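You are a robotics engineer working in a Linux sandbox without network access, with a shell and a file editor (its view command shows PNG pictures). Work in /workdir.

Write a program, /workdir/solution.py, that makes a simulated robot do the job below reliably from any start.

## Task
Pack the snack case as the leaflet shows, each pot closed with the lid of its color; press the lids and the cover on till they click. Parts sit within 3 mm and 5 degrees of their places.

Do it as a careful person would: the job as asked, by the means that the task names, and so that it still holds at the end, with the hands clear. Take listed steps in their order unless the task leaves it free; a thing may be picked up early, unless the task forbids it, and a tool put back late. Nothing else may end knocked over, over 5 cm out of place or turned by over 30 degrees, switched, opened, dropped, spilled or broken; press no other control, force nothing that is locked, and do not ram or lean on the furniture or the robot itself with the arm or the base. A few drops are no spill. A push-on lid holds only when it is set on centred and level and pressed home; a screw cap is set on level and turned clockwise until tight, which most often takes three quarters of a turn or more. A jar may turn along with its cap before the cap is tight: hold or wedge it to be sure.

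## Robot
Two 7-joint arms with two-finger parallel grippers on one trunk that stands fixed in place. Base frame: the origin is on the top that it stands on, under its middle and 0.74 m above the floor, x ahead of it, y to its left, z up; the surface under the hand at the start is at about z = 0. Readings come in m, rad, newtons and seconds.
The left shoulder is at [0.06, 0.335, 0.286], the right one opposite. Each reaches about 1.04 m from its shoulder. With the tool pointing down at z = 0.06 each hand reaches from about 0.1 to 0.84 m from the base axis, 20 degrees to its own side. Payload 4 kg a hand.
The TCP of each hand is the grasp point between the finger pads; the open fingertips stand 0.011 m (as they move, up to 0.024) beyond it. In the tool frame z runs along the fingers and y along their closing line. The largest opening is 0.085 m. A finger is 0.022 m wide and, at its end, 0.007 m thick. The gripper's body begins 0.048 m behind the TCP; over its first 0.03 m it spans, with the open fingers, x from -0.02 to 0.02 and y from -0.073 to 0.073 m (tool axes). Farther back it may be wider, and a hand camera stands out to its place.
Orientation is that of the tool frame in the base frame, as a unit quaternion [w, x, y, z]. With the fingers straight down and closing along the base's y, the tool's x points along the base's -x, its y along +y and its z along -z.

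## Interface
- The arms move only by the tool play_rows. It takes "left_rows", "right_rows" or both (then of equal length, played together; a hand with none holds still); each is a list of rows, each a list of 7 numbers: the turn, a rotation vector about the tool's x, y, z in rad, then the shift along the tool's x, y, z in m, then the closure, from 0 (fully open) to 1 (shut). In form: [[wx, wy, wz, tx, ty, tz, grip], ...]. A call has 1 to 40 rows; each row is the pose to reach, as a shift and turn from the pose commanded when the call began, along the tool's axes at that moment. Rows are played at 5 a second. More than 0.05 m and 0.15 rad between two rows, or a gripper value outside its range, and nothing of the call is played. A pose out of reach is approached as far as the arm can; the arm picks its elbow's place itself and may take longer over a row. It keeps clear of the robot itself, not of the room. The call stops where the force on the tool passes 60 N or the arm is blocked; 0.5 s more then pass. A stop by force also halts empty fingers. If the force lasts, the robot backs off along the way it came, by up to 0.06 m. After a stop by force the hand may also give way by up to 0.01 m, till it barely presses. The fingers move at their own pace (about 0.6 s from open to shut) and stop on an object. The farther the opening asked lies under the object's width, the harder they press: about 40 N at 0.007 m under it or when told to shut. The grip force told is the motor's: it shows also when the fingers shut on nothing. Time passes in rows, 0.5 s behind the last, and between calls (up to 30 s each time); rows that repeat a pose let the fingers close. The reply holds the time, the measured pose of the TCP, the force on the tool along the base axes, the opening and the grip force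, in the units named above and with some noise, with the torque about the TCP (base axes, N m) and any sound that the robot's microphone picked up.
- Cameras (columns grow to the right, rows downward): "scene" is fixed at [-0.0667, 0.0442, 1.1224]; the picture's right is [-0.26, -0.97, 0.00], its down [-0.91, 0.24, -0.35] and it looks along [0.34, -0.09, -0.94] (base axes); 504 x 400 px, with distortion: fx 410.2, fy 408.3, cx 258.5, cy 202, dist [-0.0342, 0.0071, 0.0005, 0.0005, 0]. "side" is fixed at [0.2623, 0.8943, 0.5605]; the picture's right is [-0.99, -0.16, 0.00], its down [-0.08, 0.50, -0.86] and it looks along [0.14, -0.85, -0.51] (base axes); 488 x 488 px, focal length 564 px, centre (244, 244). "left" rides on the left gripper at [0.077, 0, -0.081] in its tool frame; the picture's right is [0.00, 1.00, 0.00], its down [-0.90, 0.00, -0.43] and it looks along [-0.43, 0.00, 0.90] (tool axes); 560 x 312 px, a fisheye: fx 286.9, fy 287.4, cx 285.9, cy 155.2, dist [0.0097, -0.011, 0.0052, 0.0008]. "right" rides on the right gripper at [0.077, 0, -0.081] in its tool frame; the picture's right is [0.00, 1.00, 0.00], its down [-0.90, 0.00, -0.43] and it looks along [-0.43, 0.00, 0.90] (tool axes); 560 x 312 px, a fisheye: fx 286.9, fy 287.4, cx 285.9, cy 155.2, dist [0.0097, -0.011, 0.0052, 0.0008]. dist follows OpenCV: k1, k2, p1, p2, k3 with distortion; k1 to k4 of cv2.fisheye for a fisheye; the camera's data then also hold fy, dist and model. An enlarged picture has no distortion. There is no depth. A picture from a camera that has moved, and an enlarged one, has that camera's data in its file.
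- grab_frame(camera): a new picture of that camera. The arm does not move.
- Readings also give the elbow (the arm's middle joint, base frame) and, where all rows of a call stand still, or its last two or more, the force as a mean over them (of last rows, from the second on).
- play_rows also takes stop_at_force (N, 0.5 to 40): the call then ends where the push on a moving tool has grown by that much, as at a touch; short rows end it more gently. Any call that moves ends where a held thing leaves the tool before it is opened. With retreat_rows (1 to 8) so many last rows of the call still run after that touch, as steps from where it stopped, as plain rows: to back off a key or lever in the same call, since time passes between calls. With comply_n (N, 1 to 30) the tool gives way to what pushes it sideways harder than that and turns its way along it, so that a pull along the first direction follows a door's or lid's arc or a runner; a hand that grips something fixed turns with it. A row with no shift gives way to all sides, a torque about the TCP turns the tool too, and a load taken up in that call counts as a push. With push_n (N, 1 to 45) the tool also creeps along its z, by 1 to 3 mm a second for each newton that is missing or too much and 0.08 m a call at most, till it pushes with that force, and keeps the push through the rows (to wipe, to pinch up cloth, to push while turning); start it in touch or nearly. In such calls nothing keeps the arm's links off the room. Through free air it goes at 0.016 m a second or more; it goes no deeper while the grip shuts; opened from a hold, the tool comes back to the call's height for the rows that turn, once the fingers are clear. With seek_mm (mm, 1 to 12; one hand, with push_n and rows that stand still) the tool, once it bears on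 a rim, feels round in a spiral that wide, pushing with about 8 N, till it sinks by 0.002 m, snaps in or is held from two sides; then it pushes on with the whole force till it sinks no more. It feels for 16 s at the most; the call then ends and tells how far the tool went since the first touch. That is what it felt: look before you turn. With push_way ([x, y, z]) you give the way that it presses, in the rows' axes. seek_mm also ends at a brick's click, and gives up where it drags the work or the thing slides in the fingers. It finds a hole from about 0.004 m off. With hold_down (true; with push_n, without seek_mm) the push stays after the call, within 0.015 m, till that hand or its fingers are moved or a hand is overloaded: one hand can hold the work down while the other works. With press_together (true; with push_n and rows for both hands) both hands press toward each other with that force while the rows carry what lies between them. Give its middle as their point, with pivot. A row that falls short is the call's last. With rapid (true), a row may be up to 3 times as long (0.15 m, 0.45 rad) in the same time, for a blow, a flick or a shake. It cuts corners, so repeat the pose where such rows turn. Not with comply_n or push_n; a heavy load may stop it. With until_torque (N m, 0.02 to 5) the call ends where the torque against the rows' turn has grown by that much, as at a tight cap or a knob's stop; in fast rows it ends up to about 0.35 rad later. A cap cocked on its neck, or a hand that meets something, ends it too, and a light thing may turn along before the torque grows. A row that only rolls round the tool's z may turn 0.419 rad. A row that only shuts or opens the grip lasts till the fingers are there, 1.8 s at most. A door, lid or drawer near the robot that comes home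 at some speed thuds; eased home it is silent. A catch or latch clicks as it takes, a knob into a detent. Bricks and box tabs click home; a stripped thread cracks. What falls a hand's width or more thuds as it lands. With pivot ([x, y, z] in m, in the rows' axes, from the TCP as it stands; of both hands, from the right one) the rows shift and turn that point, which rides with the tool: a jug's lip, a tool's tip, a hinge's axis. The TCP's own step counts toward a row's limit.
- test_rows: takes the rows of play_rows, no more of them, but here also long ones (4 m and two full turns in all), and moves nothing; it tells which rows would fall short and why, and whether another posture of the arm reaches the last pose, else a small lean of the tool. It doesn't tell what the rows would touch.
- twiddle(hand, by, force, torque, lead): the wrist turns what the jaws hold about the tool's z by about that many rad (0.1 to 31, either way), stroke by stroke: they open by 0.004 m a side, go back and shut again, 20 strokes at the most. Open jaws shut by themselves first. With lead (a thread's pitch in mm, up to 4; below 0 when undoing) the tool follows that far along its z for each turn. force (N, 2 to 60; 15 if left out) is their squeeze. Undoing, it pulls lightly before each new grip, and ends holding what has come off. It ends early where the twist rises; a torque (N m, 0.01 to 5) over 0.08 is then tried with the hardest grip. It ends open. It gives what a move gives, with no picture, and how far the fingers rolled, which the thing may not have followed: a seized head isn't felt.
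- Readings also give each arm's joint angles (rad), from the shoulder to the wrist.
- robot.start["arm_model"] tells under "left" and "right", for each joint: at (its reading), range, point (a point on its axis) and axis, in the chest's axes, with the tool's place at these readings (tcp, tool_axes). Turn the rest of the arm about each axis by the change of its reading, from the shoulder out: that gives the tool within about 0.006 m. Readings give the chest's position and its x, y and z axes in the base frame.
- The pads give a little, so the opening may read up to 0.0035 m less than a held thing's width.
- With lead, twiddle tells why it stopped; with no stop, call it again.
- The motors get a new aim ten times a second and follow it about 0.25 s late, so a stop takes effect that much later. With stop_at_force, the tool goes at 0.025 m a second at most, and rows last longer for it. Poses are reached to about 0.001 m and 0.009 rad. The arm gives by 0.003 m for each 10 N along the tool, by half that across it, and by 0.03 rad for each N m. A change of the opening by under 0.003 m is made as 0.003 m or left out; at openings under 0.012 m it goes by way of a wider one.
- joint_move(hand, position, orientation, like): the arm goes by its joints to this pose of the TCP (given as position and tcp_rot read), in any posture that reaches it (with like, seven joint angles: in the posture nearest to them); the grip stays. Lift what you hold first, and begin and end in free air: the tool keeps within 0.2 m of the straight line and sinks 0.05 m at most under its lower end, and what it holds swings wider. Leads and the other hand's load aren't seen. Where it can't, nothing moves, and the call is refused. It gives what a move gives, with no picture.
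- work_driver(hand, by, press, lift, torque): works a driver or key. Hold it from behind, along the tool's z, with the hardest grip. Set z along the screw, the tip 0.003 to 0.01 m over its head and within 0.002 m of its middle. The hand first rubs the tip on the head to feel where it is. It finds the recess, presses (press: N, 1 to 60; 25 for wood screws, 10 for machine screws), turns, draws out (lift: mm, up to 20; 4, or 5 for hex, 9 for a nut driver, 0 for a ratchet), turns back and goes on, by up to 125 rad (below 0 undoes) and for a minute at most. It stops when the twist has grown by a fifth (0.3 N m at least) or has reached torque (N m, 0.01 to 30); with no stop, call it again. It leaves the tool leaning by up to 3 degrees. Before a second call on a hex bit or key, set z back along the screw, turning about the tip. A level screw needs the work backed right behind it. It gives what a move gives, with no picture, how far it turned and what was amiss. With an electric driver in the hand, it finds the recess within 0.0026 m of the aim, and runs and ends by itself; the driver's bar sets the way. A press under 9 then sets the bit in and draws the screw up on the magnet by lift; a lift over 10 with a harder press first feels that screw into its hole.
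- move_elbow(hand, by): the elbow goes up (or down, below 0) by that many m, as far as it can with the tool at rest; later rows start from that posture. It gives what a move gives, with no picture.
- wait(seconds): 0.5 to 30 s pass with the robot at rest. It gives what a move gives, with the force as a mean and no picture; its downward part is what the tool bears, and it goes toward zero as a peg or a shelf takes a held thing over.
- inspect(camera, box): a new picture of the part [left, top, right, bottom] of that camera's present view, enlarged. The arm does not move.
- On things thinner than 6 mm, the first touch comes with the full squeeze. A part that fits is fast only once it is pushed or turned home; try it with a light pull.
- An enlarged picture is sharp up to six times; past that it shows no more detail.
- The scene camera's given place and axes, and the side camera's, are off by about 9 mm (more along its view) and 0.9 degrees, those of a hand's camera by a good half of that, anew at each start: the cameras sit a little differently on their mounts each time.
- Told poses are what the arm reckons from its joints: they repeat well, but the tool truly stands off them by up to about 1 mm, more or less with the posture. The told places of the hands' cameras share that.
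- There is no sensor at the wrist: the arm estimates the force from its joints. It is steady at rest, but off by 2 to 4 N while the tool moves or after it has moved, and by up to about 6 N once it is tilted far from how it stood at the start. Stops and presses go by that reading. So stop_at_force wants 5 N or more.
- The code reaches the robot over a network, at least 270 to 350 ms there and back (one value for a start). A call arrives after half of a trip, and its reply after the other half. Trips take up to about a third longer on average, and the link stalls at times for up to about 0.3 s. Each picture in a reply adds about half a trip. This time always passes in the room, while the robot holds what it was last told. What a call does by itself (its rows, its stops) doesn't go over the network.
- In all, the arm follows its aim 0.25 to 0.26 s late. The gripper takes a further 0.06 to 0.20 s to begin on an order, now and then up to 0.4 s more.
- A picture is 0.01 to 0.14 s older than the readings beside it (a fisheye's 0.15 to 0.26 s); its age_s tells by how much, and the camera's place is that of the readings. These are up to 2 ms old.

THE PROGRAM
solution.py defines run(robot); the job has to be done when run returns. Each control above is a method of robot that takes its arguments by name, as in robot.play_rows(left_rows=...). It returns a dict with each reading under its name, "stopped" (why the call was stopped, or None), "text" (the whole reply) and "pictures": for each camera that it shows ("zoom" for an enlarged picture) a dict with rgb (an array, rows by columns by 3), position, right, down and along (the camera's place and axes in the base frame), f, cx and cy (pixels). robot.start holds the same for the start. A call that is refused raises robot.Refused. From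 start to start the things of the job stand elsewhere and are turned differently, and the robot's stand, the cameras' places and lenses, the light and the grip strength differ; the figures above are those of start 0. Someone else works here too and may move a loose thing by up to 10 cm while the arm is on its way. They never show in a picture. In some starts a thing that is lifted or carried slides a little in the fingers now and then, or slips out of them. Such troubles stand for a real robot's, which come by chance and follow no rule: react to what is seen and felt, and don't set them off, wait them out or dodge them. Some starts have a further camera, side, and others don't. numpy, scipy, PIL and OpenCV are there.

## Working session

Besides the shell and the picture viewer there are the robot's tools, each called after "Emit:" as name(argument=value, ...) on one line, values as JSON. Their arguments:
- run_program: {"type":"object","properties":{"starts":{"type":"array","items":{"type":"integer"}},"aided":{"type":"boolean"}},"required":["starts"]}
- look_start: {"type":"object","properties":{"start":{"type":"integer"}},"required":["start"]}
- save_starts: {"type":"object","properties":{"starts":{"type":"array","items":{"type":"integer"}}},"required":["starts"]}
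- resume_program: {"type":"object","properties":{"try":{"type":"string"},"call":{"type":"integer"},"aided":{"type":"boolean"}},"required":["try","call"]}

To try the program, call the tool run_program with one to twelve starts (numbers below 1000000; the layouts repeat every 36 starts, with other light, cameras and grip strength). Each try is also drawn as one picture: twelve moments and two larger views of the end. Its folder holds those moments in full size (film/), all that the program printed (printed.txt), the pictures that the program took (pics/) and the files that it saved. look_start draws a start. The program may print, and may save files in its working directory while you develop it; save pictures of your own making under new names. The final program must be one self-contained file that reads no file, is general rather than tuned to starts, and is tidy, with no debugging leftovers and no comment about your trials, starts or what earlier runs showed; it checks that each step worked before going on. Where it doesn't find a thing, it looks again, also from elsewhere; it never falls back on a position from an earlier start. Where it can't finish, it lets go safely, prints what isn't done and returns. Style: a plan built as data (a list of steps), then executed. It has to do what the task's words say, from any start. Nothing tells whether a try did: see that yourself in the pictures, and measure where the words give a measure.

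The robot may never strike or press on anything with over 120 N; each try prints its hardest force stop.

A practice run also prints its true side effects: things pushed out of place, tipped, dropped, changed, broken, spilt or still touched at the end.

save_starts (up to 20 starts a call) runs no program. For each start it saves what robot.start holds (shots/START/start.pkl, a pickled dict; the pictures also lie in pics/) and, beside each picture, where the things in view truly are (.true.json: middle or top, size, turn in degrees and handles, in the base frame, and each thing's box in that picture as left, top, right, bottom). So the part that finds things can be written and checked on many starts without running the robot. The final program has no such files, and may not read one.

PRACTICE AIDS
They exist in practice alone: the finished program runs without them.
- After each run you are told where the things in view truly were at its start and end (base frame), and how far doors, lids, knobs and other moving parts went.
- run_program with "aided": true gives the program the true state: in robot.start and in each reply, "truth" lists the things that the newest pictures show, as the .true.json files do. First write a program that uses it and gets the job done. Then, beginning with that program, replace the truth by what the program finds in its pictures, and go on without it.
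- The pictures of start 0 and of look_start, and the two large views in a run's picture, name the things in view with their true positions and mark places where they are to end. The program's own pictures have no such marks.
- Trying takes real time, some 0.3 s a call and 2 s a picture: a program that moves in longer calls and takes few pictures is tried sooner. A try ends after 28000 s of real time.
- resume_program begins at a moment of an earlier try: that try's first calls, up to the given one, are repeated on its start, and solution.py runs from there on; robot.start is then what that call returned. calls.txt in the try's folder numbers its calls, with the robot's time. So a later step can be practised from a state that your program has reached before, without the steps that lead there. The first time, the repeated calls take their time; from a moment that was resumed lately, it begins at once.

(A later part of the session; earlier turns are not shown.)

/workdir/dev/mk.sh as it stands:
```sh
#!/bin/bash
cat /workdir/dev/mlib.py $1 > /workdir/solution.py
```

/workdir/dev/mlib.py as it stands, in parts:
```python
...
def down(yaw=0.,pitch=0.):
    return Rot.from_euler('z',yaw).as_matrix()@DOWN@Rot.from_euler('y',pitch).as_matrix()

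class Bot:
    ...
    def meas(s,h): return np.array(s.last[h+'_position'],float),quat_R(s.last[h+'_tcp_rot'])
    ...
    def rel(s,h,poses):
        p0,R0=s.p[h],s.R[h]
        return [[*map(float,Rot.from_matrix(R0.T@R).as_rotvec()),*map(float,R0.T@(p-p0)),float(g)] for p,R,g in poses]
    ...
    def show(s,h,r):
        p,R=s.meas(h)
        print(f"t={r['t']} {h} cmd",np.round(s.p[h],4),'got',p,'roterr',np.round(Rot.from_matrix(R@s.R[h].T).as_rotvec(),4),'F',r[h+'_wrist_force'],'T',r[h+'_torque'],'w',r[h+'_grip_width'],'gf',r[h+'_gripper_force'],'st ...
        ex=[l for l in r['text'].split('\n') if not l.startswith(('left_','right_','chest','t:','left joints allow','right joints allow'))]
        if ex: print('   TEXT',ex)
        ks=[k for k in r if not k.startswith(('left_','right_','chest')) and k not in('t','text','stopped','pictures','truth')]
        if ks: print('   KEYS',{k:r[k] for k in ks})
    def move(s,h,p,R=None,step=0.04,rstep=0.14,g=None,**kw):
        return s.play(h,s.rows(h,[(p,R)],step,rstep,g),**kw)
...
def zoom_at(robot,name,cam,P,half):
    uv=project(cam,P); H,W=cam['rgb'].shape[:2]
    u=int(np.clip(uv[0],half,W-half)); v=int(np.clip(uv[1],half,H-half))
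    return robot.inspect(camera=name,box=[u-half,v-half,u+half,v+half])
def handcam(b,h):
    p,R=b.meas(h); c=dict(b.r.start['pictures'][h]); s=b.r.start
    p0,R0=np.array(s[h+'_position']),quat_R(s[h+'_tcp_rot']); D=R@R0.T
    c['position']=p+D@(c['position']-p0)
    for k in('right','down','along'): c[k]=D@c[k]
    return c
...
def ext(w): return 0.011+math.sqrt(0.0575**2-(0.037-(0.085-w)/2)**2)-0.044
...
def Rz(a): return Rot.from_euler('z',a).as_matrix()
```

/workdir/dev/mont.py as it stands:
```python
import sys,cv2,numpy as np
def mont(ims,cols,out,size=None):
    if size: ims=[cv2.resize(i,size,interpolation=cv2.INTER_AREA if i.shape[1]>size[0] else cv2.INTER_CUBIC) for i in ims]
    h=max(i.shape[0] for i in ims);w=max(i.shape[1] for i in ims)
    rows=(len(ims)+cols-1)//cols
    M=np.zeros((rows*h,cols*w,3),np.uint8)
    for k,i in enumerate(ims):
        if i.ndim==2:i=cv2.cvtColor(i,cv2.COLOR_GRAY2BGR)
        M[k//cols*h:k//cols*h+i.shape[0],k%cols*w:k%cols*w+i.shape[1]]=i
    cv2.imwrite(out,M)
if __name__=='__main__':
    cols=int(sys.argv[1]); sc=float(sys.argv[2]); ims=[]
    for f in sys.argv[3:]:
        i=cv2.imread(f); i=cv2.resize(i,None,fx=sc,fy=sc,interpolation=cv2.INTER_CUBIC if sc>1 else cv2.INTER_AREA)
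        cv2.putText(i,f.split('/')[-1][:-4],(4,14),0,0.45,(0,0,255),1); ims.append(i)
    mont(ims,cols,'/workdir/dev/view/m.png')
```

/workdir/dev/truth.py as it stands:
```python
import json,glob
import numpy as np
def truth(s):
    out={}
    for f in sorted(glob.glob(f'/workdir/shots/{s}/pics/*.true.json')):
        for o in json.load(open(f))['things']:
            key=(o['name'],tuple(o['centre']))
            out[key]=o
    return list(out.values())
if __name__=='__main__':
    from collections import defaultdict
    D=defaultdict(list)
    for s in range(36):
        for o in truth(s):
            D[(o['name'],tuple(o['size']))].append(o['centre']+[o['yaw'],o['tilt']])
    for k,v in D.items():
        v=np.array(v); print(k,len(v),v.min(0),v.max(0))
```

Emit:
run_program(starts=[0], aided=true)

```text
start 0: the program ran to its end; ended at 78 s after 46 calls; force stops 0; side effects: none; picture: runs/005_start0/film.png
truly, at the start (base frame, m): snack case middle [0.359, -0.089, 0.028], turned -87.0 degrees; long divider middle [0.296, -0.387, 0.03], turned -86.0 degrees; short divider middle [0.256, -0.389, 0.03], turned -86.0 degrees; short divider middle [0.216, -0.392, 0.03], turned -86.0 degrees; red dip pot middle [0.348, 0.2, 0.023], turned -90.0 degrees; yellow dip pot middle [0.265, 0.115, 0.023], turned -123.0 degrees; blue dip pot middle [0.421, 0.276, 0.023], turned -159.0 degrees; raisin box middle [0.159, 0.181, 0.011], turned -122.0 degrees; mini cracker pack middle [0.372, 0.428, 0.015], turned 18.0 degrees; oat bite pack middle [0.539, 0.4, 0.01], turned 108.0 degrees; red dip pot lid middle [0.28, 0.305, 0.011], turned 81.0 degrees; yellow dip pot lid middle [0.453, 0.2, 0.011], turned -13.0 degrees; blue dip pot lid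 middle [0.215, -0.169, 0.006], turned 79.0 degrees; snack case cover middle [0.404, -0.38, 0.02], turned -86.0 degrees; leaflet middle [0.635, -0.09, 0.133], turned -90.0 degrees; white tray middle [0.348, 0.2, 0.006], turned -90.0 degrees
truly, at the end (base frame, m): snack case middle [0.359, -0.089, 0.028], turned -87.0 degrees; long divider middle [0.359, -0.089, 0.027], turned -87.0 degrees; short divider middle [0.256, -0.389, 0.03], turned -86.0 degrees; short divider middle [0.216, -0.392, 0.03], turned -86.0 degrees; red dip pot middle [0.348, 0.2, 0.023], turned -90.0 degrees; yellow dip pot middle [0.265, 0.115, 0.023], turned -123.0 degrees; blue dip pot middle [0.421, 0.276, 0.023], turned -159.0 degrees; raisin box middle [0.159, 0.181, 0.011], turned -122.0 degrees; mini cracker pack middle [0.372, 0.428, 0.015], turned 18.0 degrees; oat bite pack middle [0.539, 0.4, 0.01], turned 108.0 degrees; red dip pot lid middle [0.28, 0.305, 0.011], turned 81.0 degrees; yellow dip pot lid middle [0.453, 0.2, 0.011], turned -13.0 degrees; blue dip pot lid middle [0.215, -0.169, 0.006], turned 79.0 degrees; snack case cover middle [0.404, -0.38, 0.02], turned -86.0 degrees; white tray middle [0.348, 0.2, 0.006], turned -90.0 degrees; leaflet middle [0.635, -0.09, 0.133], turned -90.0 degrees
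r [0.0039 0.0041 0.2628] F [-0.1, -1.0, -0.4] T [0.08, -0.11, -0.03] w 0.0 gf 31.2 stop None
   KEYS {"right joints allow a turn about the tool's z of": [6.283, -1.745]}
   TRUE snack case [0.359, -0.089, 0.028] -87.0 0 [0.0, 0.056]
   TRUE long divider [0.359, -0.089, 0.027] -87.0 0 [0.006, 0.048]
   TRUE short divider [0.256, -0.389, 0.03] -86.0 0 [0.009, 0.051]
   TRUE short divider [0.216, -0.392, 0.03] -86.0 0 [0.009, 0.051]
   TRUE snack case cover [0.404, -0.38, 0.02] -86.0 0 [0.005, 0.035]
t=67.7 right cmd [ 0.3319 -0.0504  0.046 ] got [0.2688 0.0085 0.1174] roterr [0.0039 0.0041 0.2628] F [-0.8, -0.8, -1.3] T [0.04, -0.08, 0.03] w 0.0 gf 31.6 stop None
   KEYS {"right joints allow a turn about the tool's z of": [6.283, -1.745]}
   TRUE snack case [0.359, -0.089, 0.028] -87.0 0 [0.0, 0.056]
   TRUE long divider [0.359, -0.089, 0.027] -87.0 0 [0.006, 0.048]
   TRUE short divider [0.256, -0.389, 0.03] -86.0 0 [0.009, 0.051]
   TRUE short divider [0.216, -0.392, 0.03] -86.0 0 [0.009, 0.051]
   TRUE snack case cover [0.404, -0.38, 0.02] -86.0 0 [0.005, 0.035]
t=73.6 right cmd [ 0.3319 -0.0504  0.044 ] got [ 0.3315 -0.051   0.0434] roterr [-0.0003  0.002   0.    ] F [-1.6, 1.2, 0.4] T [-0.45, -0.29, 0.15] w 0.0 gf 31.2 stop None
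   KEYS {"right joints allow a turn about the tool's z of": [6.283, -1.571]}
   TRUE snack case [0.359, -0.089, 0.028] -87.0 0 [0.0, 0.056]
   TRUE long divider [0.359, -0.089, 0.027] -87.0 0 [0.006, 0.048]
   TRUE short divider [0.256, -0.389, 0.03] -86.0 0 [0.009, 0.051]
   TRUE short divider [0.216, -0.392, 0.03] -86.0 0 [0.009, 0.051]
   TRUE snack case cover [0.404, -0.38, 0.02] -86.0 0 [0.005, 0.035]
t=75.8 right cmd [ 0.3315 -0.051   0.0434] got [ 0.332  -0.0508  0.0439] roterr [ 0.0003 -0.002  -0.    ] F [-1.2, 1.4, -0.1] T [-0.48, -0.15, 0.09] w 0.0179 gf 0.1 stop None
   KEYS {"right joints allow a turn about the tool's z of": [6.283, -1.571]}
t=77.2 right cmd [ 0.3315 -0.051   0.13  ] got [ 0.332  -0.0512  0.1316] roterr [ 0.0026 -0.0036 -0.    ] F [-2.1, -0.5, 0.6] T [-0.08, -0.33, -0.18] w 0.0179 gf 0.1 stop None
   KEYS {"right joints allow a turn about the tool's z of": [6.283, -1.571]}
   TRUE snack case [0.359, -0.089, 0.028] -87.0 0 [0.0, 0.056]
   TRUE long divider [0.359, -0.089, 0.027] -87.0 0 [0.006, 0.048]
   TRUE short divider [0.256, -0.389, 0.03] -86.0 0 [0.009, 0.051]
   TRUE short divider [0.216, -0.392, 0.03] -86.0 0 [0.009, 0.051]
   TRUE snack case cover [0.404, -0.38, 0.02] -86.0 0 [0.005, 0.035]
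```

```bash
cd /workdir; sed -i "s/not k.startswith(('left_','right_','chest'))/not k.startswith(('left','right','chest'))/" dev/mlib.py; grep -v -e KEYS -e cover -e 'TRUE snack' runs/005_start0/printed.txt | cut -c1-260 | head -48
```

```text
t=8.4 right cmd [ 0.296 -0.387  0.057] got [ 0.2962 -0.3871  0.0568] roterr [ 0.0042  0.0016 -0.0005] F [-0.8, 0.1, -1.1] T [-0.14, -0.27, 0.1] w 0.0205 gf 0.2 stop None
t=10.0 right cmd [ 0.296 -0.387  0.057] got [ 0.2959 -0.3871  0.057 ] roterr [ 0.0042  0.0016 -0.0005] F [-0.8, 0.2, -1.2] T [-0.14, -0.26, 0.11] w 0.0028 gf 34.3 stop None
t=11.8 right cmd [ 0.296 -0.387  0.13 ] got [ 0.296  -0.3869  0.1302] roterr [ 0.0028  0.0001 -0.0005] F [-1.4, 0.6, -0.6] T [-0.02, -0.19, -0.18] w 0.0028 gf 34.9 stop None
t=16.4 right cmd [ 0.359 -0.089  0.108] got [ 0.3588 -0.0892  0.1074] roterr [ 0.0013  0.0043 -0.0015] F [-0.1, 1.8, -1.2] T [-0.25, 0.18, 0.02] w 0.0028 gf 34.4 stop None
   TRUE long divider [0.359, -0.089, 0.081] -87.0 0 [0.059, 0.102]
   TRUE short divider [0.256, -0.389, 0.03] -86.0 0 [0.009, 0.051]
   TRUE short divider [0.216, -0.392, 0.03] -86.0 0 [0.009, 0.051]
t=20.4 right cmd [ 0.359 -0.089  0.046] got [ 0.3595 -0.0888  0.0541] roterr [ 0.0014  0.0015 -0.0015] F [0.2, 0.3, -0.7] T [-0.19, 0.08, -0.08] w 0.0028 gf 34.2 stop stopped in row 13 (right hand): the force on the tool changed by as much as was asked; the co
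   TEXT ["stopped in row 13 (right hand): the force on the tool changed by as much as was asked; the commanded pose now lies on the row's line, as far along as the tool got"]
   TRUE long divider [0.359, -0.089, 0.027] -87.0 0 [0.006, 0.048]
   TRUE short divider [0.256, -0.389, 0.03] -86.0 0 [0.009, 0.051]
   TRUE short divider [0.216, -0.392, 0.03] -86.0 0 [0.009, 0.051]
t=22.4 right cmd [ 0.359 -0.089  0.044] got [ 0.3596 -0.0889  0.0541] roterr [0. 0. 0.] F [-0.1, -0.8, 1.1] T [0.41, 0.07, 0.12] w 0.0028 gf 35.1 stop stopped in row 3 (right hand): the force on the tool changed by as much as was asked; the commanded pose now 
   TEXT ["stopped in row 3 (right hand): the force on the tool changed by as much as was asked; the commanded pose now lies on the row's line, as far along as the tool got"]
   TRUE long divider [0.359, -0.089, 0.027] -87.0 0 [0.006, 0.048]
   TRUE short divider [0.256, -0.389, 0.03] -86.0 0 [0.009, 0.051]
   TRUE short divider [0.216, -0.392, 0.03] -86.0 0 [0.009, 0.051]
t=24.4 right cmd [ 0.3596 -0.0889  0.0541] got [ 0.3596 -0.0889  0.0541] roterr [0. 0. 0.] F [0.2, 0.1, -1.2] T [-0.1, 0.18, -0.03] w 0.0179 gf 0.2 stop None
t=25.6 right cmd [ 0.3596 -0.0889  0.13  ] got [ 0.3593 -0.0886  0.1303] roterr [ 0.0014 -0.0014 -0.    ] F [-1.1, 1.5, -1.0] T [-0.25, -0.18, -0.09] w 0.0179 gf 0.1 stop None
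   TRUE long divider [0.359, -0.089, 0.027] -87.0 0 [0.006, 0.048]
   TRUE short divider [0.256, -0.389, 0.03] -86.0 0 [0.009, 0.051]
   TRUE short divider [0.216, -0.392, 0.03] -86.0 0 [0.009, 0.051]
t=30.3 right cmd [ 0.2543 -0.3641  0.057 ] got [ 0.2546 -0.364   0.1085] roterr [ 0.0029 -0.0027 -0.0019] F [-1.0, -0.5, -1.0] T [-0.09, -0.18, 0.03] w 0.0207 gf 0.1 stop None
   TEXT ['right hand out of reach, approached as far as the arm can: row 2 (row 2: joint 4 at its end (1 is at the shoulder); short by 0.015 m and 0.0 rad)']
t=31.8 right cmd [ 0.2543 -0.3641  0.057 ] got [ 0.2546 -0.364   0.1085] roterr [ 0.0029 -0.0027 -0.0019] F [-1.0, -0.5, -1.0] T [-0.08, -0.2, 0.03] w 0.0 gf 32.4 stop None
t=33.4 right cmd [ 0.2543 -0.3641  0.13  ] got [ 0.2542 -0.3643  0.1818] roterr [ 0.0002 -0.0057 -0.0019] F [-1.5, -0.3, 0.3] T [0.06, -0.2, -0.14] w 0.0 gf 31.7 stop None
t=38.6 right cmd [ 0.3361 -0.1303  0.108 ] got [ 0.3358 -0.1301  0.1591] roterr [-0.0021  0.0019 -0.0024] F [-1.8, -0.7, 0.4] T [-0.03, -0.31, 0.1] w 0.0 gf 31.6 stop None
   TRUE long divider [0.359, -0.089, 0.027] -87.0 0 [0.006, 0.048]
   TRUE short divider [0.256, -0.389, 0.03] -86.0 0 [0.009, 0.051]
   TRUE short divider [0.216, -0.392, 0.03] -86.0 0 [0.009, 0.051]
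t=42.6 right cmd [ 0.3361 -0.1303  0.046 ] got [ 0.336  -0.1302  0.0971] roterr [-0.0021  0.0019 -0.0024] F [0.5, -0.1, 0.2] T [-0.01, 0.08, 0.08] w 0.0 gf 32.6 stop None
   TRUE long divider [0.359, -0.089, 0.027] -87.0 0 [0.006, 0.048]
   TRUE short divider [0.256, -0.389, 0.03] -86.0 0 [0.009, 0.051]
   TRUE short divider [0.216, -0.392, 0.03] -86.0 0 [0.009, 0.051]
t=46.1 right cmd [ 0.3361 -0.1303  0.044 ] got [ 0.3364 -0.1301  0.0444] roterr [0. 0. 0.] F [-0.9, 0.4, 0.5] T [-0.19, -0.12, -0.01] w 0.0 gf 32.1 stop None
   TRUE long divider [0.359, -0.089, 0.027] -87.0 0 [0.006, 0.048]
   TRUE short divider [0.256, -0.389, 0.03] -86.0 0 [0.009, 0.051]
   TRUE short divider [0.216, -0.392, 0.03] -86.0 0 [0.009, 0.051]
t=48.2 right cmd [ 0.3364 -0.1301  0.0444] got [ 0.3363 -0.1302  0.0445] roterr [0. 0. 0.] F [-0.9, 0.4, 0.7] T [-0.17, -0.1, -0.01] w 0.0179 gf 0.0 stop None
t=49.7 right cmd [ 0.3364 -0.1301  0.13  ] got [ 0.3357 -0.1304  0.1296] roterr [ 0.    -0.002  0.   ] F [0.1, 0.4, -0.6] T [-0.16, -0.12, -0.22] w 0.0179 gf 0.0 stop None
   TRUE long divider [0.359, -0.089, 0.027] -87.0 0 [0.006, 0.048]
   TRUE short divider [0.256, -0.389, 0.03] -86.0 0 [0.009, 0.051]
   TRUE short divider [0.216, -0.392, 0.03] -86.0 0 [0.009, 0.051]
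t=55.3 right cmd [ 0.2143 -0.3671  0.057 ] got [ 0.2372 -0.3279  0.1285] roterr [0.0026 0.0058 0.2584] F [-1.1, -0.1, -2.2] T [-0.12, -0.1, 0.18] w 0.0212 gf 0.1 stop None
   TEXT ['right hand out of reach, approached as far as the arm can: row 1 (row 1: joint 4 at its end (1 is at the shoulder); short by 0.016 m and 0.0 rad)']
t=56.7 right cmd [ 0.2143 -0.3671  0.057 ] got [ 0.2372 -0.328   0.1285] roterr [0.0013 0.0043 0.2612] F [-1.1, -0.2, -2.2] T [-0.1, -0.09, 0.18] w 0.0 gf 31.5 stop None
t=58.4 right cmd [ 0.2143 -0.3671  0.13  ] got [ 0.238  -0.3285  0.2011] roterr [0.0027 0.0029 0.2584] F [-1.5, 0.6, -1.3] T [-0.09, -0.28, -0.14] w 0.0 gf 31.7 stop None
t=63.8 right cmd [ 0.3319 -0.0504  0.108 ] got [0.2696 0.008  0.179 ] roterr [0.0039 0.0041 0.2628] F [-0.1, -1.0, -0.4] T [0.08, -0.11, -0.03] w 0.0 gf 31.2 stop None
```

```bash
cd /workdir; cat > dev/lay.py <<'E'
import sys; sys.path.insert(0,'/workdir/dev')
from truth import truth
import numpy as np, cv2
def rectd(p,o):
    y=np.radians(o['yaw']); d=p-np.array(o['centre'][:2]); l=np.array([d@[np.cos(y),np.sin(y)],d@[-np.sin(y),np.cos(y)]])
    e=np.abs(l)-np.array(o['size'][:2])/2
    return np.linalg.norm(np.maximum(e,0))+min(e.max(),0)
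im=np.full((900,1400,3),255,np.uint8)
P=lambda p:(int(750-p[1]*1000),int(760-p[0]*1000))
rows=[]
for s in range(36):
    T=truth(s); S=[o for o in T if max(o['size'])<0.06]
    C=[o for o in T if o['name']=='snack case'][0]; L=[o for o in T if o['name']=='leaflet']
    for o in T:
        p=np.array(o['centre'][:2])
        if o in S:
            dl=np.linalg.norm(p-[0.06,0.335]);dr=np.linalg.norm(p-[0.06,-0.335])
            nb=min(np.linalg.norm(p-q['centre'][:2]) for q in S if q is not o)
            rows.append((s,o['name'],p,dl,dr,np.linalg.norm(p),rectd(p,C),rectd(p,L[0]) if L else 9,nb))
            cv2.circle(im,P(p),4,(255,0,0) if 'lid' in o['name'] else (0,0,255) if 'pot' in o['name'] else (0,150,0),-1)
        elif 'divider' in o['name']: cv2.circle(im,P(p),3,(0,150,255),-1)
        elif o['name']=='snack case': cv2.circle(im,P(p),3,(150,150,0),-1)
for y in(.335,-.335):
    for r in(46,240,720): cv2.circle(im,P((0.06,y)),r,(0,0,0),1)
cv2.circle(im,P((0,0)),40,(0,0,0),1)
cv2.imwrite('/workdir/dev/view/m.png',im)
for k,n in ((3,'left base'),(5,'post'),(6,'case'),(7,'leaflet'),(8,'neighbour')):
    print(n)
    for r in sorted(rows,key=lambda r:r[k])[:9]: print('  ',r[0],r[1],r[2],np.round(r[3:],3))
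print(sum(r[3]<0.25 for r in rows),len(rows))
E
python3 dev/lay.py
```

```text
left base
   17 blue dip pot [0.106 0.243] [0.103 0.58  0.265 0.213 0.378 0.099]
   32 blue dip pot lid [0.079 0.225] [0.112 0.56  0.238 0.259 0.471 0.193]
   6 mini cracker pack [0.068 0.223] [0.112 0.558 0.233 0.23  0.471 0.077]
   25 mini cracker pack [0.058 0.22 ] [0.115 0.555 0.228 0.299 0.499 0.1  ]
   5 red dip pot lid [0.16  0.275] [0.117 0.618 0.318 0.173 0.381 0.102]
   9 blue dip pot lid [0.169 0.293] [0.117 0.637 0.338 0.183 0.381 0.092]
   6 red dip pot lid [0.141 0.427] [0.123 0.766 0.45  0.344 0.448 0.196]
   2 red dip pot lid [0.166 0.271] [0.124 0.615 0.318 0.216 0.394 0.141]
   14 oat bite pack [0.184 0.346] [0.124 0.692 0.392 0.258 0.366 0.092]
post
   17 yellow dip pot lid [0.094 0.015] [0.322 0.352 0.095 0.147 0.389 0.137]
   32 blue dip pot [0.096 0.033] [0.304 0.37  0.102 0.151 0.442 0.193]
   18 blue dip pot [0.094 0.045] [0.292 0.382 0.104 0.227 0.461 0.124]
   31 oat bite pack [0.039 0.109] [0.227 0.444 0.116 0.176 0.449 0.158]
   8 mini cracker pack [-0.048  0.108] [0.251 0.456 0.118 0.299 0.542 0.213]
   15 blue dip pot lid [ 0.129 -0.004] [0.346 0.338 0.129 0.111 9.    0.23 ]
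   22 yellow dip pot lid [0.112 0.073] [0.267 0.411 0.134 0.144 0.435 0.218]
   8 yellow dip pot [ 0.123 -0.053] [0.393 0.289 0.134 0.112 0.374 0.15 ]
   14 yellow dip pot lid [0.121 0.061] [0.281 0.401 0.136 0.121 0.373 0.155]
case
   3 mini cracker pack [ 0.23  -0.004] [0.379 0.372 0.23  0.042 0.316 0.193]
   7 raisin box [0.489 0.005] [0.541 0.547 0.489 0.045 0.049 0.144]
   29 yellow dip pot [ 0.488 -0.009] [0.549 0.538 0.488 0.05  9.    0.158]
   27 yellow dip pot [ 0.487 -0.027] [0.56  0.526 0.488 0.05  0.054 0.228]
   1 blue dip pot lid [ 0.225 -0.157] [0.519 0.243 0.274 0.051 9.    0.189]
   24 blue dip pot [0.454 0.05 ] [0.486 0.551 0.457 0.052 0.043 0.23 ]
   23 mini cracker pack [0.492 0.054] [0.515 0.581 0.495 0.054 0.053 0.161]
   28 raisin box [ 0.441 -0.207] [0.663 0.402 0.487 0.054 0.053 0.323]
   4 yellow dip pot [ 0.237 -0.065] [0.437 0.323 0.246 0.054 0.305 0.146]
leaflet
   32 raisin box [0.504 0.062] [0.521 0.596 0.508 0.098 0.034 0.096]
   30 raisin box [0.505 0.044] [0.532 0.585 0.507 0.066 0.036 0.136]
   24 blue dip pot [0.454 0.05 ] [0.486 0.551 0.457 0.052 0.043 0.23 ]
   5 raisin box [0.53  0.249] [0.478 0.75  0.586 0.164 0.045 0.09 ]
   2 raisin box [0.496 0.022] [0.537 0.564 0.496 0.058 0.046 0.235]
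   31 raisin box [0.442 0.038] [0.484 0.534 0.444 0.064 0.046 0.226]
   7 raisin box [0.489 0.005] [0.541 0.547 0.489 0.045 0.049 0.144]
   13 mini cracker pack [0.495 0.014] [0.541 0.558 0.495 0.057 0.052 0.206]
   23 mini cracker pack [0.492 0.054] [0.515 0.581 0.495 0.054 0.053 0.161]
neighbour
   33 red dip pot [0.295 0.255] [0.248 0.635 0.39  0.168 0.207 0.064]
   33 mini cracker pack [0.231 0.258] [0.188 0.617 0.346 0.169 0.268 0.064]
   29 red dip pot [0.349 0.198] [0.32  0.606 0.401 0.165 9.    0.068]
   29 red dip pot lid [0.282 0.208] [0.256 0.587 0.35  0.175 9.    0.068]
   15 red dip pot [0.345 0.205] [0.313 0.611 0.401 0.198 9.    0.068]
   15 mini cracker pack [0.279 0.188] [0.264 0.567 0.336 0.183 9.    0.068]
   35 red dip pot [0.36  0.219] [0.322 0.63  0.421 0.186 0.222 0.069]
   35 raisin box [0.358 0.288] [0.302 0.691 0.459 0.255 0.268 0.069]
   15 yellow dip pot [0.254 0.253] [0.211 0.619 0.359 0.249 9.    0.07 ]
82 324
```

View /workdir/dev/view/m.png

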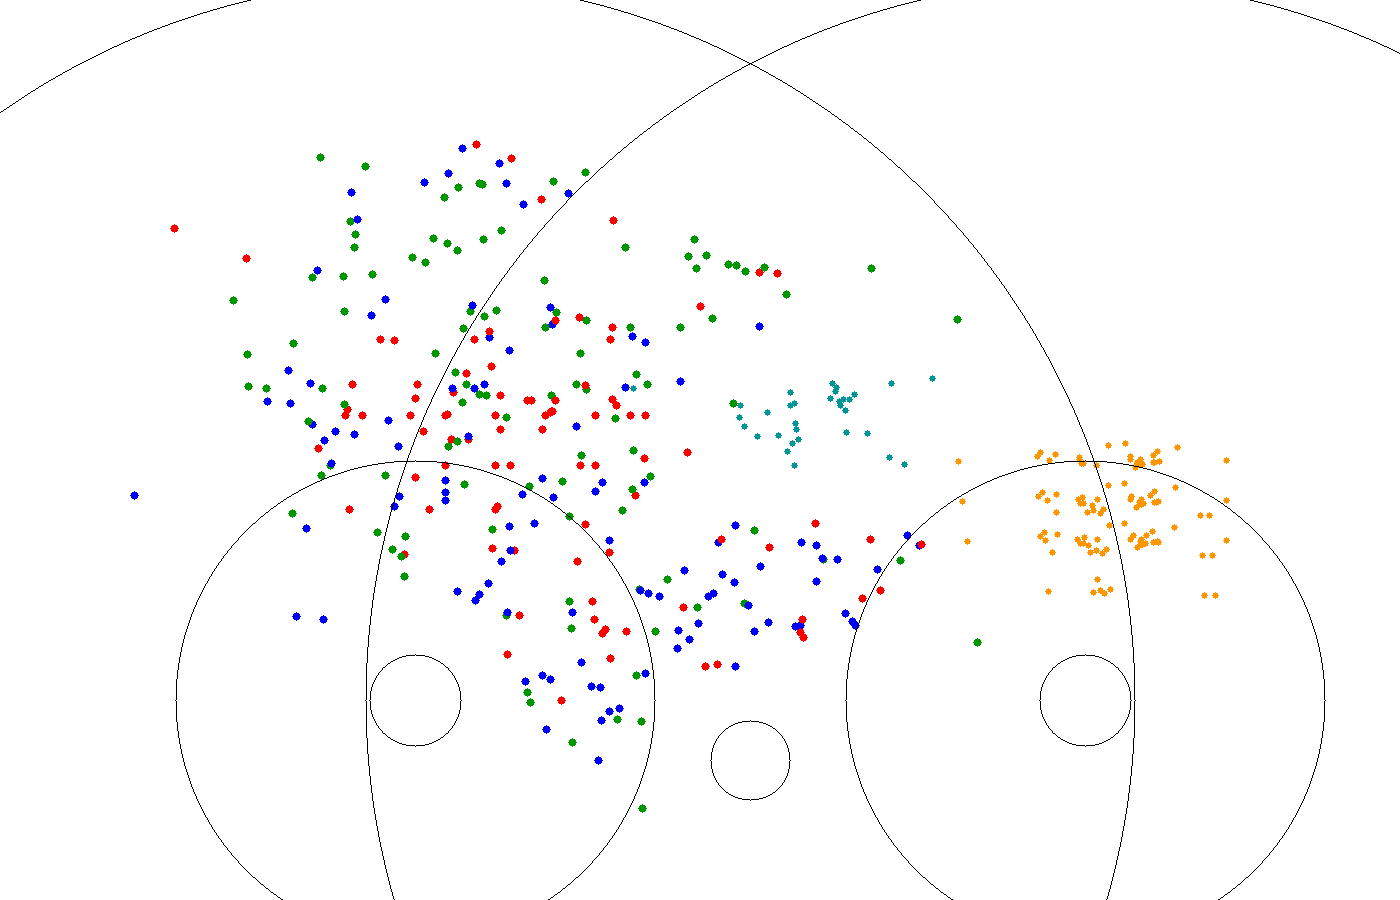

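```bash
cd /workdir; cat > dev/e4.py <<'E'
def run(robot):
    b=Bot(robot)
    b.move('right',[0.35,-0.25,0.3],quiet=True)
    b.move('left',[0.33,0.2,0.25],down(np.pi/2),quiet=True)
    def test(h,way):
        rows=b.rel(h,[(np.array(p,float),R,0.3) for p,R in way])
        try:
            r=robot.test_rows(**{h+'_rows':rows}); print({k:v for k,v in r.items() if not k.startswith(('left_p','right_p'))})
        except robot.Refused as e: print('REF',e)
    test('left',[([0.33,0.1,0.2],down(np.pi/2))])
    test('left',[([0.2,0.05,0.2],down(np.pi/2)),([0.095,0.015,0.2],down(np.pi/2)),([0.095,0.015,0.03],down(np.pi/2))])
    test('left',[([0.2,0.05,0.2],down(np.pi/2)),([0.0,0.0,0.2],down(np.pi/2)),([0.0,0.0,0.03],down(np.pi/2))])
    test('left',[([0.2,0.25,0.25],down(np.pi/2)),([0.16,0.275,0.03],down(np.pi/2))])
    test('left',[([0.33,0.2,0.25],down(0)),([0.33,0.2,0.25],down(-1.5)),([0.33,0.2,0.25],down(-3))])
    test('right',[([0.3,0.15,0.25],down(0)),([0.33,0.2,0.25],down(0))])
    b.move('right',[0.36,-0.05,0.2],quiet=True)
    sc=robot.start['pictures']['side']
    b.move('left',[0.4,0.45,0.35],down(np.pi/2),quiet=True)
    R=down(np.pi/2)@Rot.from_euler('y',-1.0).as_matrix()
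    b.move('right',[0.36,0.1,0.15],down(0),quiet=True)
    b.move('left',[0.62,0.35,0.35],down(np.pi/2),quiet=True)
    zoom_at(robot,'side',sc,[0.36,0.1,0.25],110)
    b.move('right',[0.36,0.1,0.15],down(-np.pi/2),quiet=True,g=0.5)
    zoom_at(robot,'side',sc,[0.36,0.1,0.25],110)
    b.move('right',[0.3,-0.1,0.15],down(-np.pi*0.9,-0.9),quiet=True,g=0)
    robot.grab_frame(camera='right')
    b.move('right',[0.25,-0.1,0.4],down(-np.pi*0.9,-0.9),quiet=True,g=0)
    robot.grab_frame(camera='right')
    b.move('right',[0.1,-0.2,0.3],down(-np.pi*1.4,-0.5),quiet=False,g=0)
    robot.grab_frame(camera='right')
    robot.grab_frame(camera='side')
E
dev/mk.sh dev/e4.py
```

```text
(no output)
```

Emit:
run_program(starts=[0])

```text
start 0: the program ran to its end; ended at 34 s after 22 calls; force stops 0; side effects: none; picture: runs/006_start0/film.png
truly, at the start (base frame, m): snack case middle [0.359, -0.089, 0.028], turned -87.0 degrees; long divider middle [0.296, -0.387, 0.03], turned -86.0 degrees; short divider middle [0.256, -0.389, 0.03], turned -86.0 degrees; short divider middle [0.216, -0.392, 0.03], turned -86.0 degrees; red dip pot middle [0.348, 0.2, 0.023], turned -90.0 degrees; yellow dip pot middle [0.265, 0.115, 0.023], turned -123.0 degrees; blue dip pot middle [0.421, 0.276, 0.023], turned -159.0 degrees; raisin box middle [0.159, 0.181, 0.011], turned -122.0 degrees; mini cracker pack middle [0.372, 0.428, 0.015], turned 18.0 degrees; oat bite pack middle [0.539, 0.4, 0.01], turned 108.0 degrees; red dip pot lid middle [0.28, 0.305, 0.011], turned 81.0 degrees; yellow dip pot lid middle [0.453, 0.2, 0.011], turned -13.0 degrees; blue dip pot lid middle [0.215, -0.169, 0.006], turned 79.0 degrees; snack case cover middle [0.404,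 -0.38, 0.02], turned -86.0 degrees; leaflet middle [0.635, -0.09, 0.133], turned -90.0 degrees; white tray middle [0.348, 0.2, 0.006], turned -90.0 degrees
truly, at the end (base frame, m): snack case middle [0.359, -0.089, 0.028], turned -87.0 degrees; long divider middle [0.296, -0.387, 0.03], turned -86.0 degrees; short divider middle [0.256, -0.389, 0.03], turned -86.0 degrees; short divider middle [0.216, -0.392, 0.03], turned -86.0 degrees; red dip pot middle [0.348, 0.2, 0.023], turned -90.0 degrees; yellow dip pot middle [0.265, 0.115, 0.023], turned -123.0 degrees; blue dip pot middle [0.421, 0.276, 0.023], turned -159.0 degrees; raisin box middle [0.159, 0.181, 0.011], turned -122.0 degrees; mini cracker pack middle [0.372, 0.428, 0.015], turned 18.0 degrees; oat bite pack middle [0.539, 0.4, 0.01], turned 108.0 degrees; red dip pot lid middle [0.28, 0.305, 0.011], turned 81.0 degrees; yellow dip pot lid middle [0.453, 0.2, 0.011], turned -13.0 degrees; blue dip pot lid middle [0.215, -0.169, 0.006], turned 79.0 degrees; snack case cover middle [0.404, -0.38, 0.02], turned -86.0 degrees; white tray middle [0.341, -0.384, 0.012], turned -86.0 degrees
{'stopped': None, 'text': 'every row is in reach', 'every row is in reach': '', 'pictures': {}}
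{'stopped': None, 'text': "left hand would fall short: row 3 (row 3: the arm would meet the robot's body; short by 0.037 m and 0.0 rad; no clear posture reaches the last pose from here)", 'left hand would fall short': "row 3 (row 3: the arm would meet the robot's body; short by 0.037 m and 0.0 rad; no clear posture reaches the last pose from here)", 'pictures': {}}
{'stopped': None, 'text': "left hand would fall short: row 2, 3 (row 2: the arm would meet the robot's body; short by 0.061 m and 0.0 rad; no clear posture reaches the last pose from here)", 'left hand would fall short': "row 2, 3 (row 2: the arm would meet the robot's body; short by 0.061 m and 0.0 rad; no clear posture reaches the last pose from here)", 'pictures': {}}
{'stopped': None, 'text': 'left hand would fall short: row 2 (row 2: joint 4 at its end (1 is at the shoulder); short by 0.141 m and 0.0 rad; no clear posture reaches the last pose from here; it does with the tool turned by [0.0, 0.524, 0.0] rad about the base axes)', 'left hand would fall short': 'row 2 (row 2: joint 4 at its end (1 is at the shoulder); short by 0.141 m and 0.0 rad; no clear posture reaches the last pose from here; it does with the tool turned by [0.0, 0.524, 0.0] rad about the base axes)', 'pictures': {}}
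{'stopped': None, 'text': 'every row is in reach', 'every row is in reach': '', 'pictures': {}}
{'stopped': None, 'text': 'right hand would fall short: row 1, 2 (row 1: the arm would meet the other arm; short by 0.038 m and 0.0 rad; no clear posture reaches the last pose from here; it does with the tool turned by [0.367, 0.367, 0.0] rad about the base axes)', 'right hand would fall short': 'row 1, 2 (row 1: the arm would meet the other arm; short by 0.038 m and 0.0 rad; no clear posture reaches the last pose from here; it does with the tool turned by [0.367, 0.367, 0.0] rad about the base axes)', 'pictures': {}}
t=32.8 right cmd [ 0.1 -0.2  0.3] got [ 0.108  -0.1994  0.256 ] roterr [ 0.0058 -0.0058 -0.0066] F [-0.3, 0.0, 0.0] T [0.05, 0.0, 0.08] w 0.0851 gf 0.1 stop None
```

```bash
cd /workdir; f=($(ls runs/006_start0/pics/*.png | grep -v 000_)); python3 dev/mont.py 3 1.2 ${f[@]}; cat runs/006_start0/calls.txt | tr '\n' ';'
```

```text
1 1.3 s play_rows;2 4.5 s play_rows;3 4.9 s test_rows;4 5.2 s test_rows;5 5.6 s test_rows;6 5.9 s test_rows;7 6.2 s test_rows;8 6.6 s test_rows;9 9.4 s play_rows;10 12.4 s play_rows;11 14.2 s play_rows;12 17.2 s play_rows;13 17.5 s inspect;14 21.7 s play_rows;15 22.0 s inspect;16 25.2 s play_rows;17 25.6 s grab_frame;18 29.0 s play_rows;19 29.4 s grab_frame;20 32.8 s play_rows;21 33.1 s grab_frame;22 33.6 s grab_frame;
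```

View /workdir/dev/view/m.png

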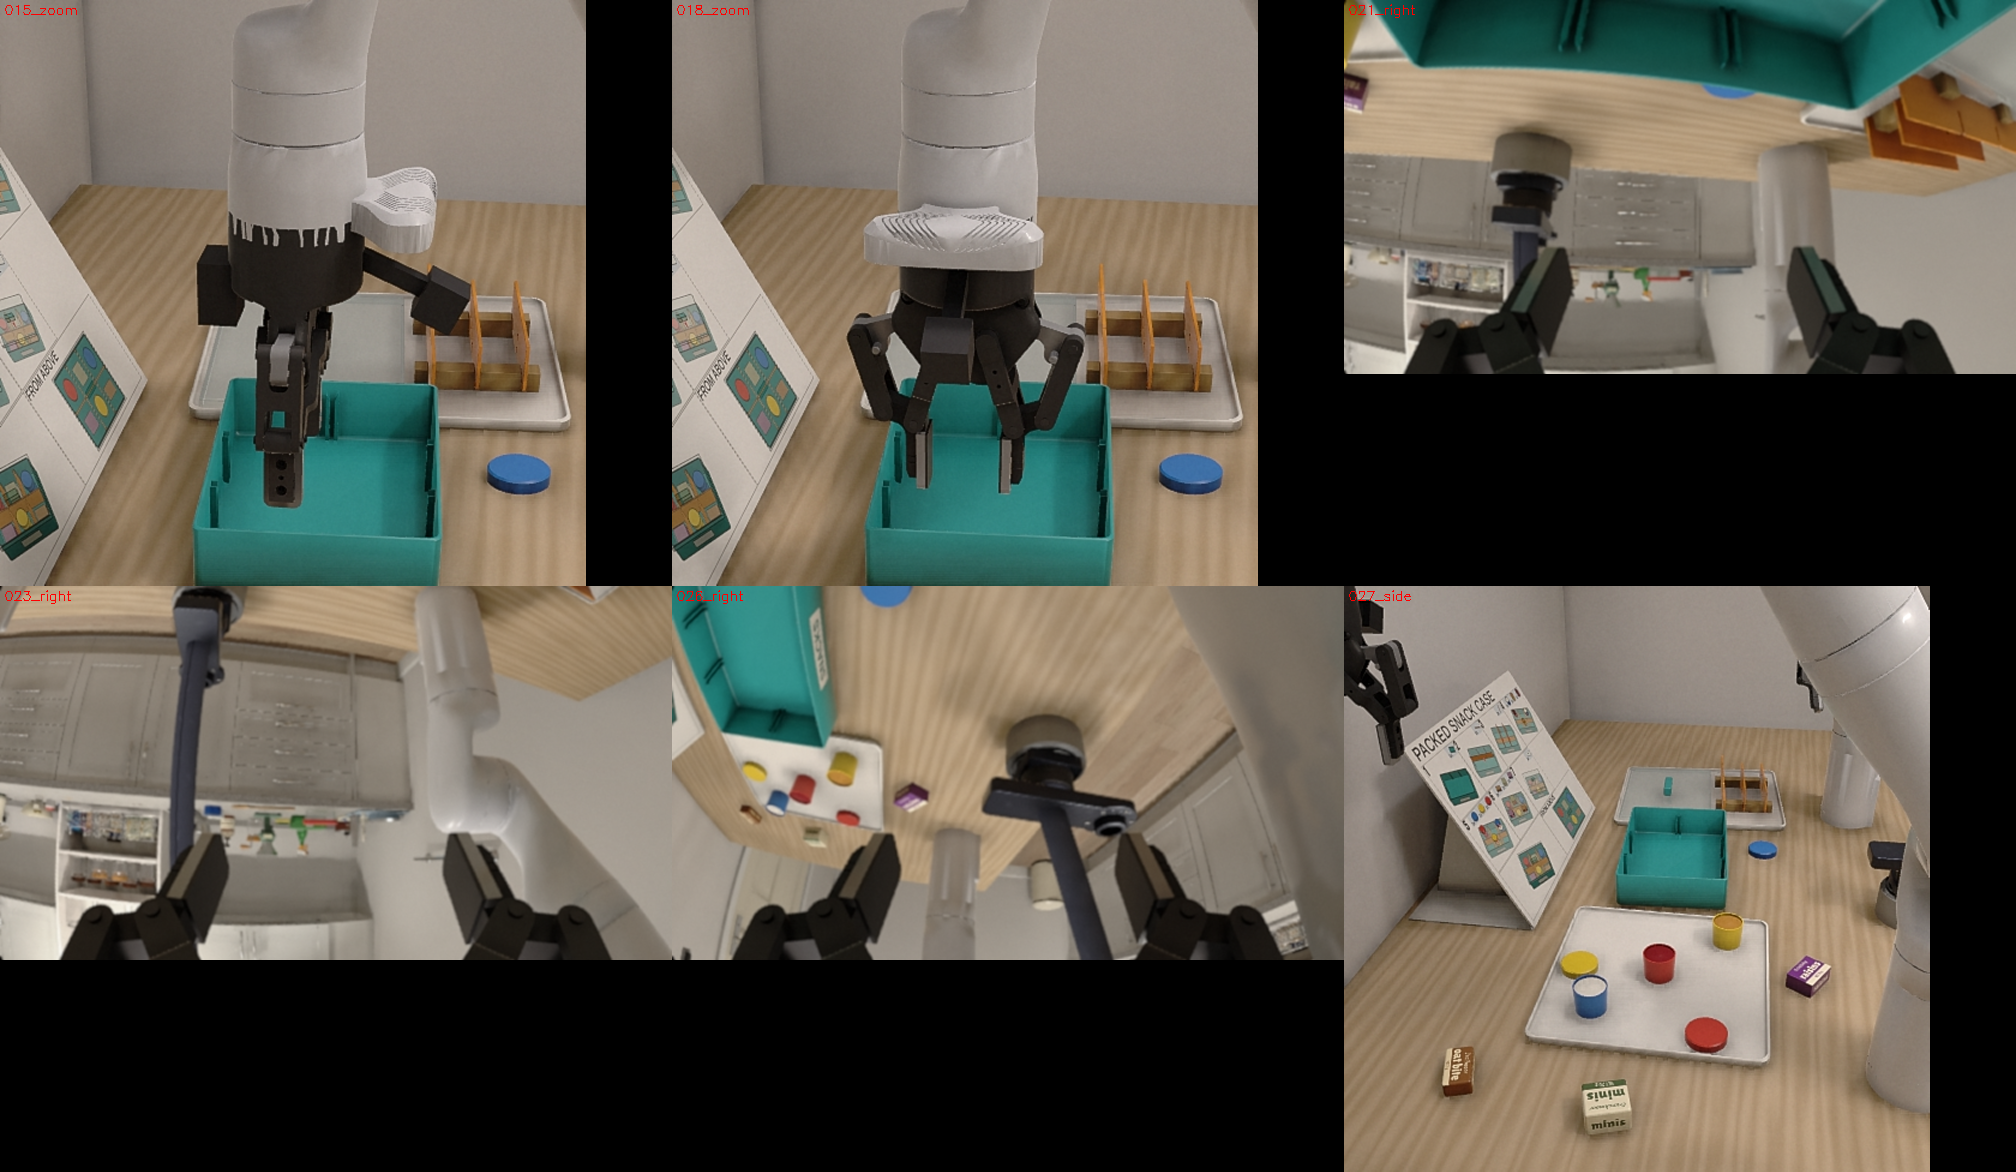

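```bash
cd /workdir; cat > dev/e5.py <<'E'
def run(robot):
    b=Bot(robot); T=robot.start['truth']; Z=np.array([0,0,1.])
    G=lambda n:[o for o in T if o['name']==n]
    C=G('snack case')[0]; c=np.array(C['centre'])*[1,1,0]; cy=np.radians(C['yaw'])
    h='right'
    b.move('left',[0.33,0.3,0.25],down(np.pi/2),quiet=True)
    b.move(h,[0.36,-0.05,0.2],down(-np.pi/2),quiet=True,g=1-0.04/0.085)
    R=down(-np.pi/2+np.pi*2,-1.13)
    b.move('left',[0.36,0.3,0.25],down(np.pi*1.0),quiet=True)
    b.move('left',[0.36,0.3,0.25],down(np.pi*1.5),quiet=True)
    b.move('left',[0.36,0.16,0.27],R)
    zoom_at(robot,'left',handcam(b,'left'),[0.36,-0.05,0.25],100)
    b.move(h,[0.36,-0.05,0.2],down(0),quiet=True)
    zoom_at(robot,'left',handcam(b,'left'),[0.33,-0.05,0.27],130)
    b.move('left',[0.36,0.35,0.3],down(np.pi*1.5),quiet=True)
    w=0.04
    b.move(h,c+Z*0.1,down(cy),quiet=True)
    b.move(h,c+Z*0.02,step=0.01,stop_at_force=5)
    print('floor: tip',b.meas(h)[0][2]-ext(w))
    b.move(h,c+Z*0.1,quiet=True)
    for D in (0.028,0.024,0.020,0.016,0.012):
        r=robot.grab_frame(camera=h); C=[o for o in r['truth'] if o['name']=='snack case'][0]; c=np.array(C['centre'])*[1,1,0]; cy=np.radians(C['yaw']); print(C)
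        q=c+Rz(cy)@[0,0.080-D-w/2,0]
        b.move(h,q+Z*0.09,down(cy),quiet=True)
        b.move(h,q+Z*0.025,step=0.005,stop_at_force=5)
        print('D',D,'wall top above tip',0.056-(b.meas(h)[0][2]-ext(w)))
        b.move(h,q+Z*0.09,quiet=True)
E
dev/mk.sh dev/e5.py; sed -i "s/'stop',r\['stopped'\])/'stop',(r['stopped'] or '')[:30])/; s/if ex: print('   TEXT',ex)/ex=[l for l in ex if not l.startswith('stopped in')]\n        if ex: print('   TEXT',ex)/" dev/mlib.py; dev/mk.sh dev/e5.py
```

```text
(no output)
```

Emit:
run_program(starts=[0], aided=true)

```text
start 0: the program ran to its end; ended at 60 s after 32 calls; force stops 0; side effects: none; picture: runs/007_start0/film.png
truly, at the start (base frame, m): snack case middle [0.359, -0.089, 0.028], turned -87.0 degrees; long divider middle [0.296, -0.387, 0.03], turned -86.0 degrees; short divider middle [0.256, -0.389, 0.03], turned -86.0 degrees; short divider middle [0.216, -0.392, 0.03], turned -86.0 degrees; red dip pot middle [0.348, 0.2, 0.023], turned -90.0 degrees; yellow dip pot middle [0.265, 0.115, 0.023], turned -123.0 degrees; blue dip pot middle [0.421, 0.276, 0.023], turned -159.0 degrees; raisin box middle [0.159, 0.181, 0.011], turned -122.0 degrees; mini cracker pack middle [0.372, 0.428, 0.015], turned 18.0 degrees; oat bite pack middle [0.539, 0.4, 0.01], turned 108.0 degrees; red dip pot lid middle [0.28, 0.305, 0.011], turned 81.0 degrees; yellow dip pot lid middle [0.453, 0.2, 0.011], turned -13.0 degrees; blue dip pot lid middle [0.215, -0.169, 0.006], turned 79.0 degrees; snack case cover middle [0.404, -0.38, 0.02], turned -86.0 degrees; leaflet middle [0.635, -0.09, 0.133], turned -90.0 degrees; white tray middle [0.348, 0.2, 0.006], turned -90.0 degrees
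truly, at the end (base frame, m): snack case middle [0.36, -0.089, 0.028], turned -87.0 degrees; long divider middle [0.296, -0.387, 0.03], turned -86.0 degrees; short divider middle [0.256, -0.389, 0.03], turned -86.0 degrees; short divider middle [0.216, -0.392, 0.03], turned -86.0 degrees; red dip pot middle [0.348, 0.2, 0.023], turned -90.0 degrees; yellow dip pot middle [0.265, 0.115, 0.023], turned -123.0 degrees; blue dip pot middle [0.421, 0.276, 0.023], turned -159.0 degrees; raisin box middle [0.159, 0.181, 0.011], turned -122.0 degrees; mini cracker pack middle [0.372, 0.428, 0.015], turned 18.0 degrees; oat bite pack middle [0.539, 0.4, 0.01], turned 108.0 degrees; red dip pot lid middle [0.28, 0.305, 0.011], turned 81.0 degrees; yellow dip pot lid middle [0.453, 0.2, 0.011], turned -13.0 degrees; blue dip pot lid middle [0.215, -0.169, 0.006], turned 79.0 degrees; snack case cover middle [0.404, -0.38, 0.02], turned -86.0 degrees; leaflet middle [0.635, -0.09, 0.133], turned -90.0 degrees; white tray middle [0.348, 0.2, 0.006], turned -90.0 degrees
 13 (right hand)
   KEYS {'stopped in row 13 (right hand)': "the force on the tool changed by as much as was asked; the commanded pose now lies on the row's line, as far along as the tool got"}
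D 0.028 wall top above tip 0.04534171097297422
{'name': 'snack case', 'centre': [0.359, -0.089, 0.028], 'size': [0.246, 0.166, 0.056], 'yaw': -87.0, 'tilt': 0, 'foot_top_z': [0.0, 0.056]}
t=42.1 right cmd [ 0.395  -0.0871  0.025 ] got [ 0.395  -0.087   0.0353] roterr [ 0.0015 -0.0014  0.0014] F [-0.6, 0.3, 0.1] T [-0.11, -0.03, -0.1] w 0.0405 gf 0.0 stop stopped in row 13 (right hand)
   KEYS {'stopped in row 13 (right hand)': "the force on the tool changed by as much as was asked; the commanded pose now lies on the row's line, as far along as the tool got"}
D 0.024 wall top above tip 0.04334171097297423
{'name': 'snack case', 'centre': [0.359, -0.089, 0.028], 'size': [0.246, 0.166, 0.056], 'yaw': -87.0, 'tilt': 0, 'foot_top_z': [0.0, 0.056]}
t=48.3 right cmd [ 0.3989 -0.0869  0.025 ] got [ 0.3989 -0.0875  0.0372] roterr [ 0.     -0.     -0.0071] F [-1.0, 0.3, -0.5] T [-0.13, -0.12, 0.02] w 0.0405 gf 0.0 stop stopped in row 12 (right hand)
   KEYS {'stopped in row 12 (right hand)': "the force on the tool changed by as much as was asked; the commanded pose now lies on the row's line, as far along as the tool got"}
D 0.02 wall top above tip 0.04144171097297423
{'name': 'snack case', 'centre': [0.359, -0.089, 0.028], 'size': [0.246, 0.166, 0.056], 'yaw': -87.0, 'tilt': 0, 'foot_top_z': [0.0, 0.056]}
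t=54.4 right cmd [ 0.4029 -0.0867  0.025 ] got [ 0.4026 -0.0869  0.0393] roterr [0.     0.     0.0014] F [-1.4, 0.2, -1.0] T [-0.09, -0.33, 0.05] w 0.0405 gf 0.0 stop stopped in row 12 (right hand)
   KEYS {'stopped in row 12 (right hand)': "the force on the tool changed by as much as was asked; the commanded pose now lies on the row's line, as far along as the tool got"}
D 0.016 wall top above tip 0.039341710972974224
{'name': 'snack case', 'centre': [0.359, -0.089, 0.028], 'size': [0.246, 0.166, 0.056], 'yaw': -87.0, 'tilt': 0, 'foot_top_z': [0.0, 0.056]}
t=59.2 right cmd [ 0.4069 -0.0865  0.025 ] got [ 0.4072 -0.0857  0.0697] roterr [0.     0.     0.0014] F [-0.7, -0.2, -0.5] T [-0.11, -0.21, -0.19] w 0.0405 gf 0.0 stop stopped in row 6 (right hand):
   KEYS {'stopped in row 6 (right hand)': "the force on the tool changed by as much as was asked; the commanded pose now lies on the row's line, as far along as the tool got"}
D 0.012 wall top above tip 0.008941710972974228
```

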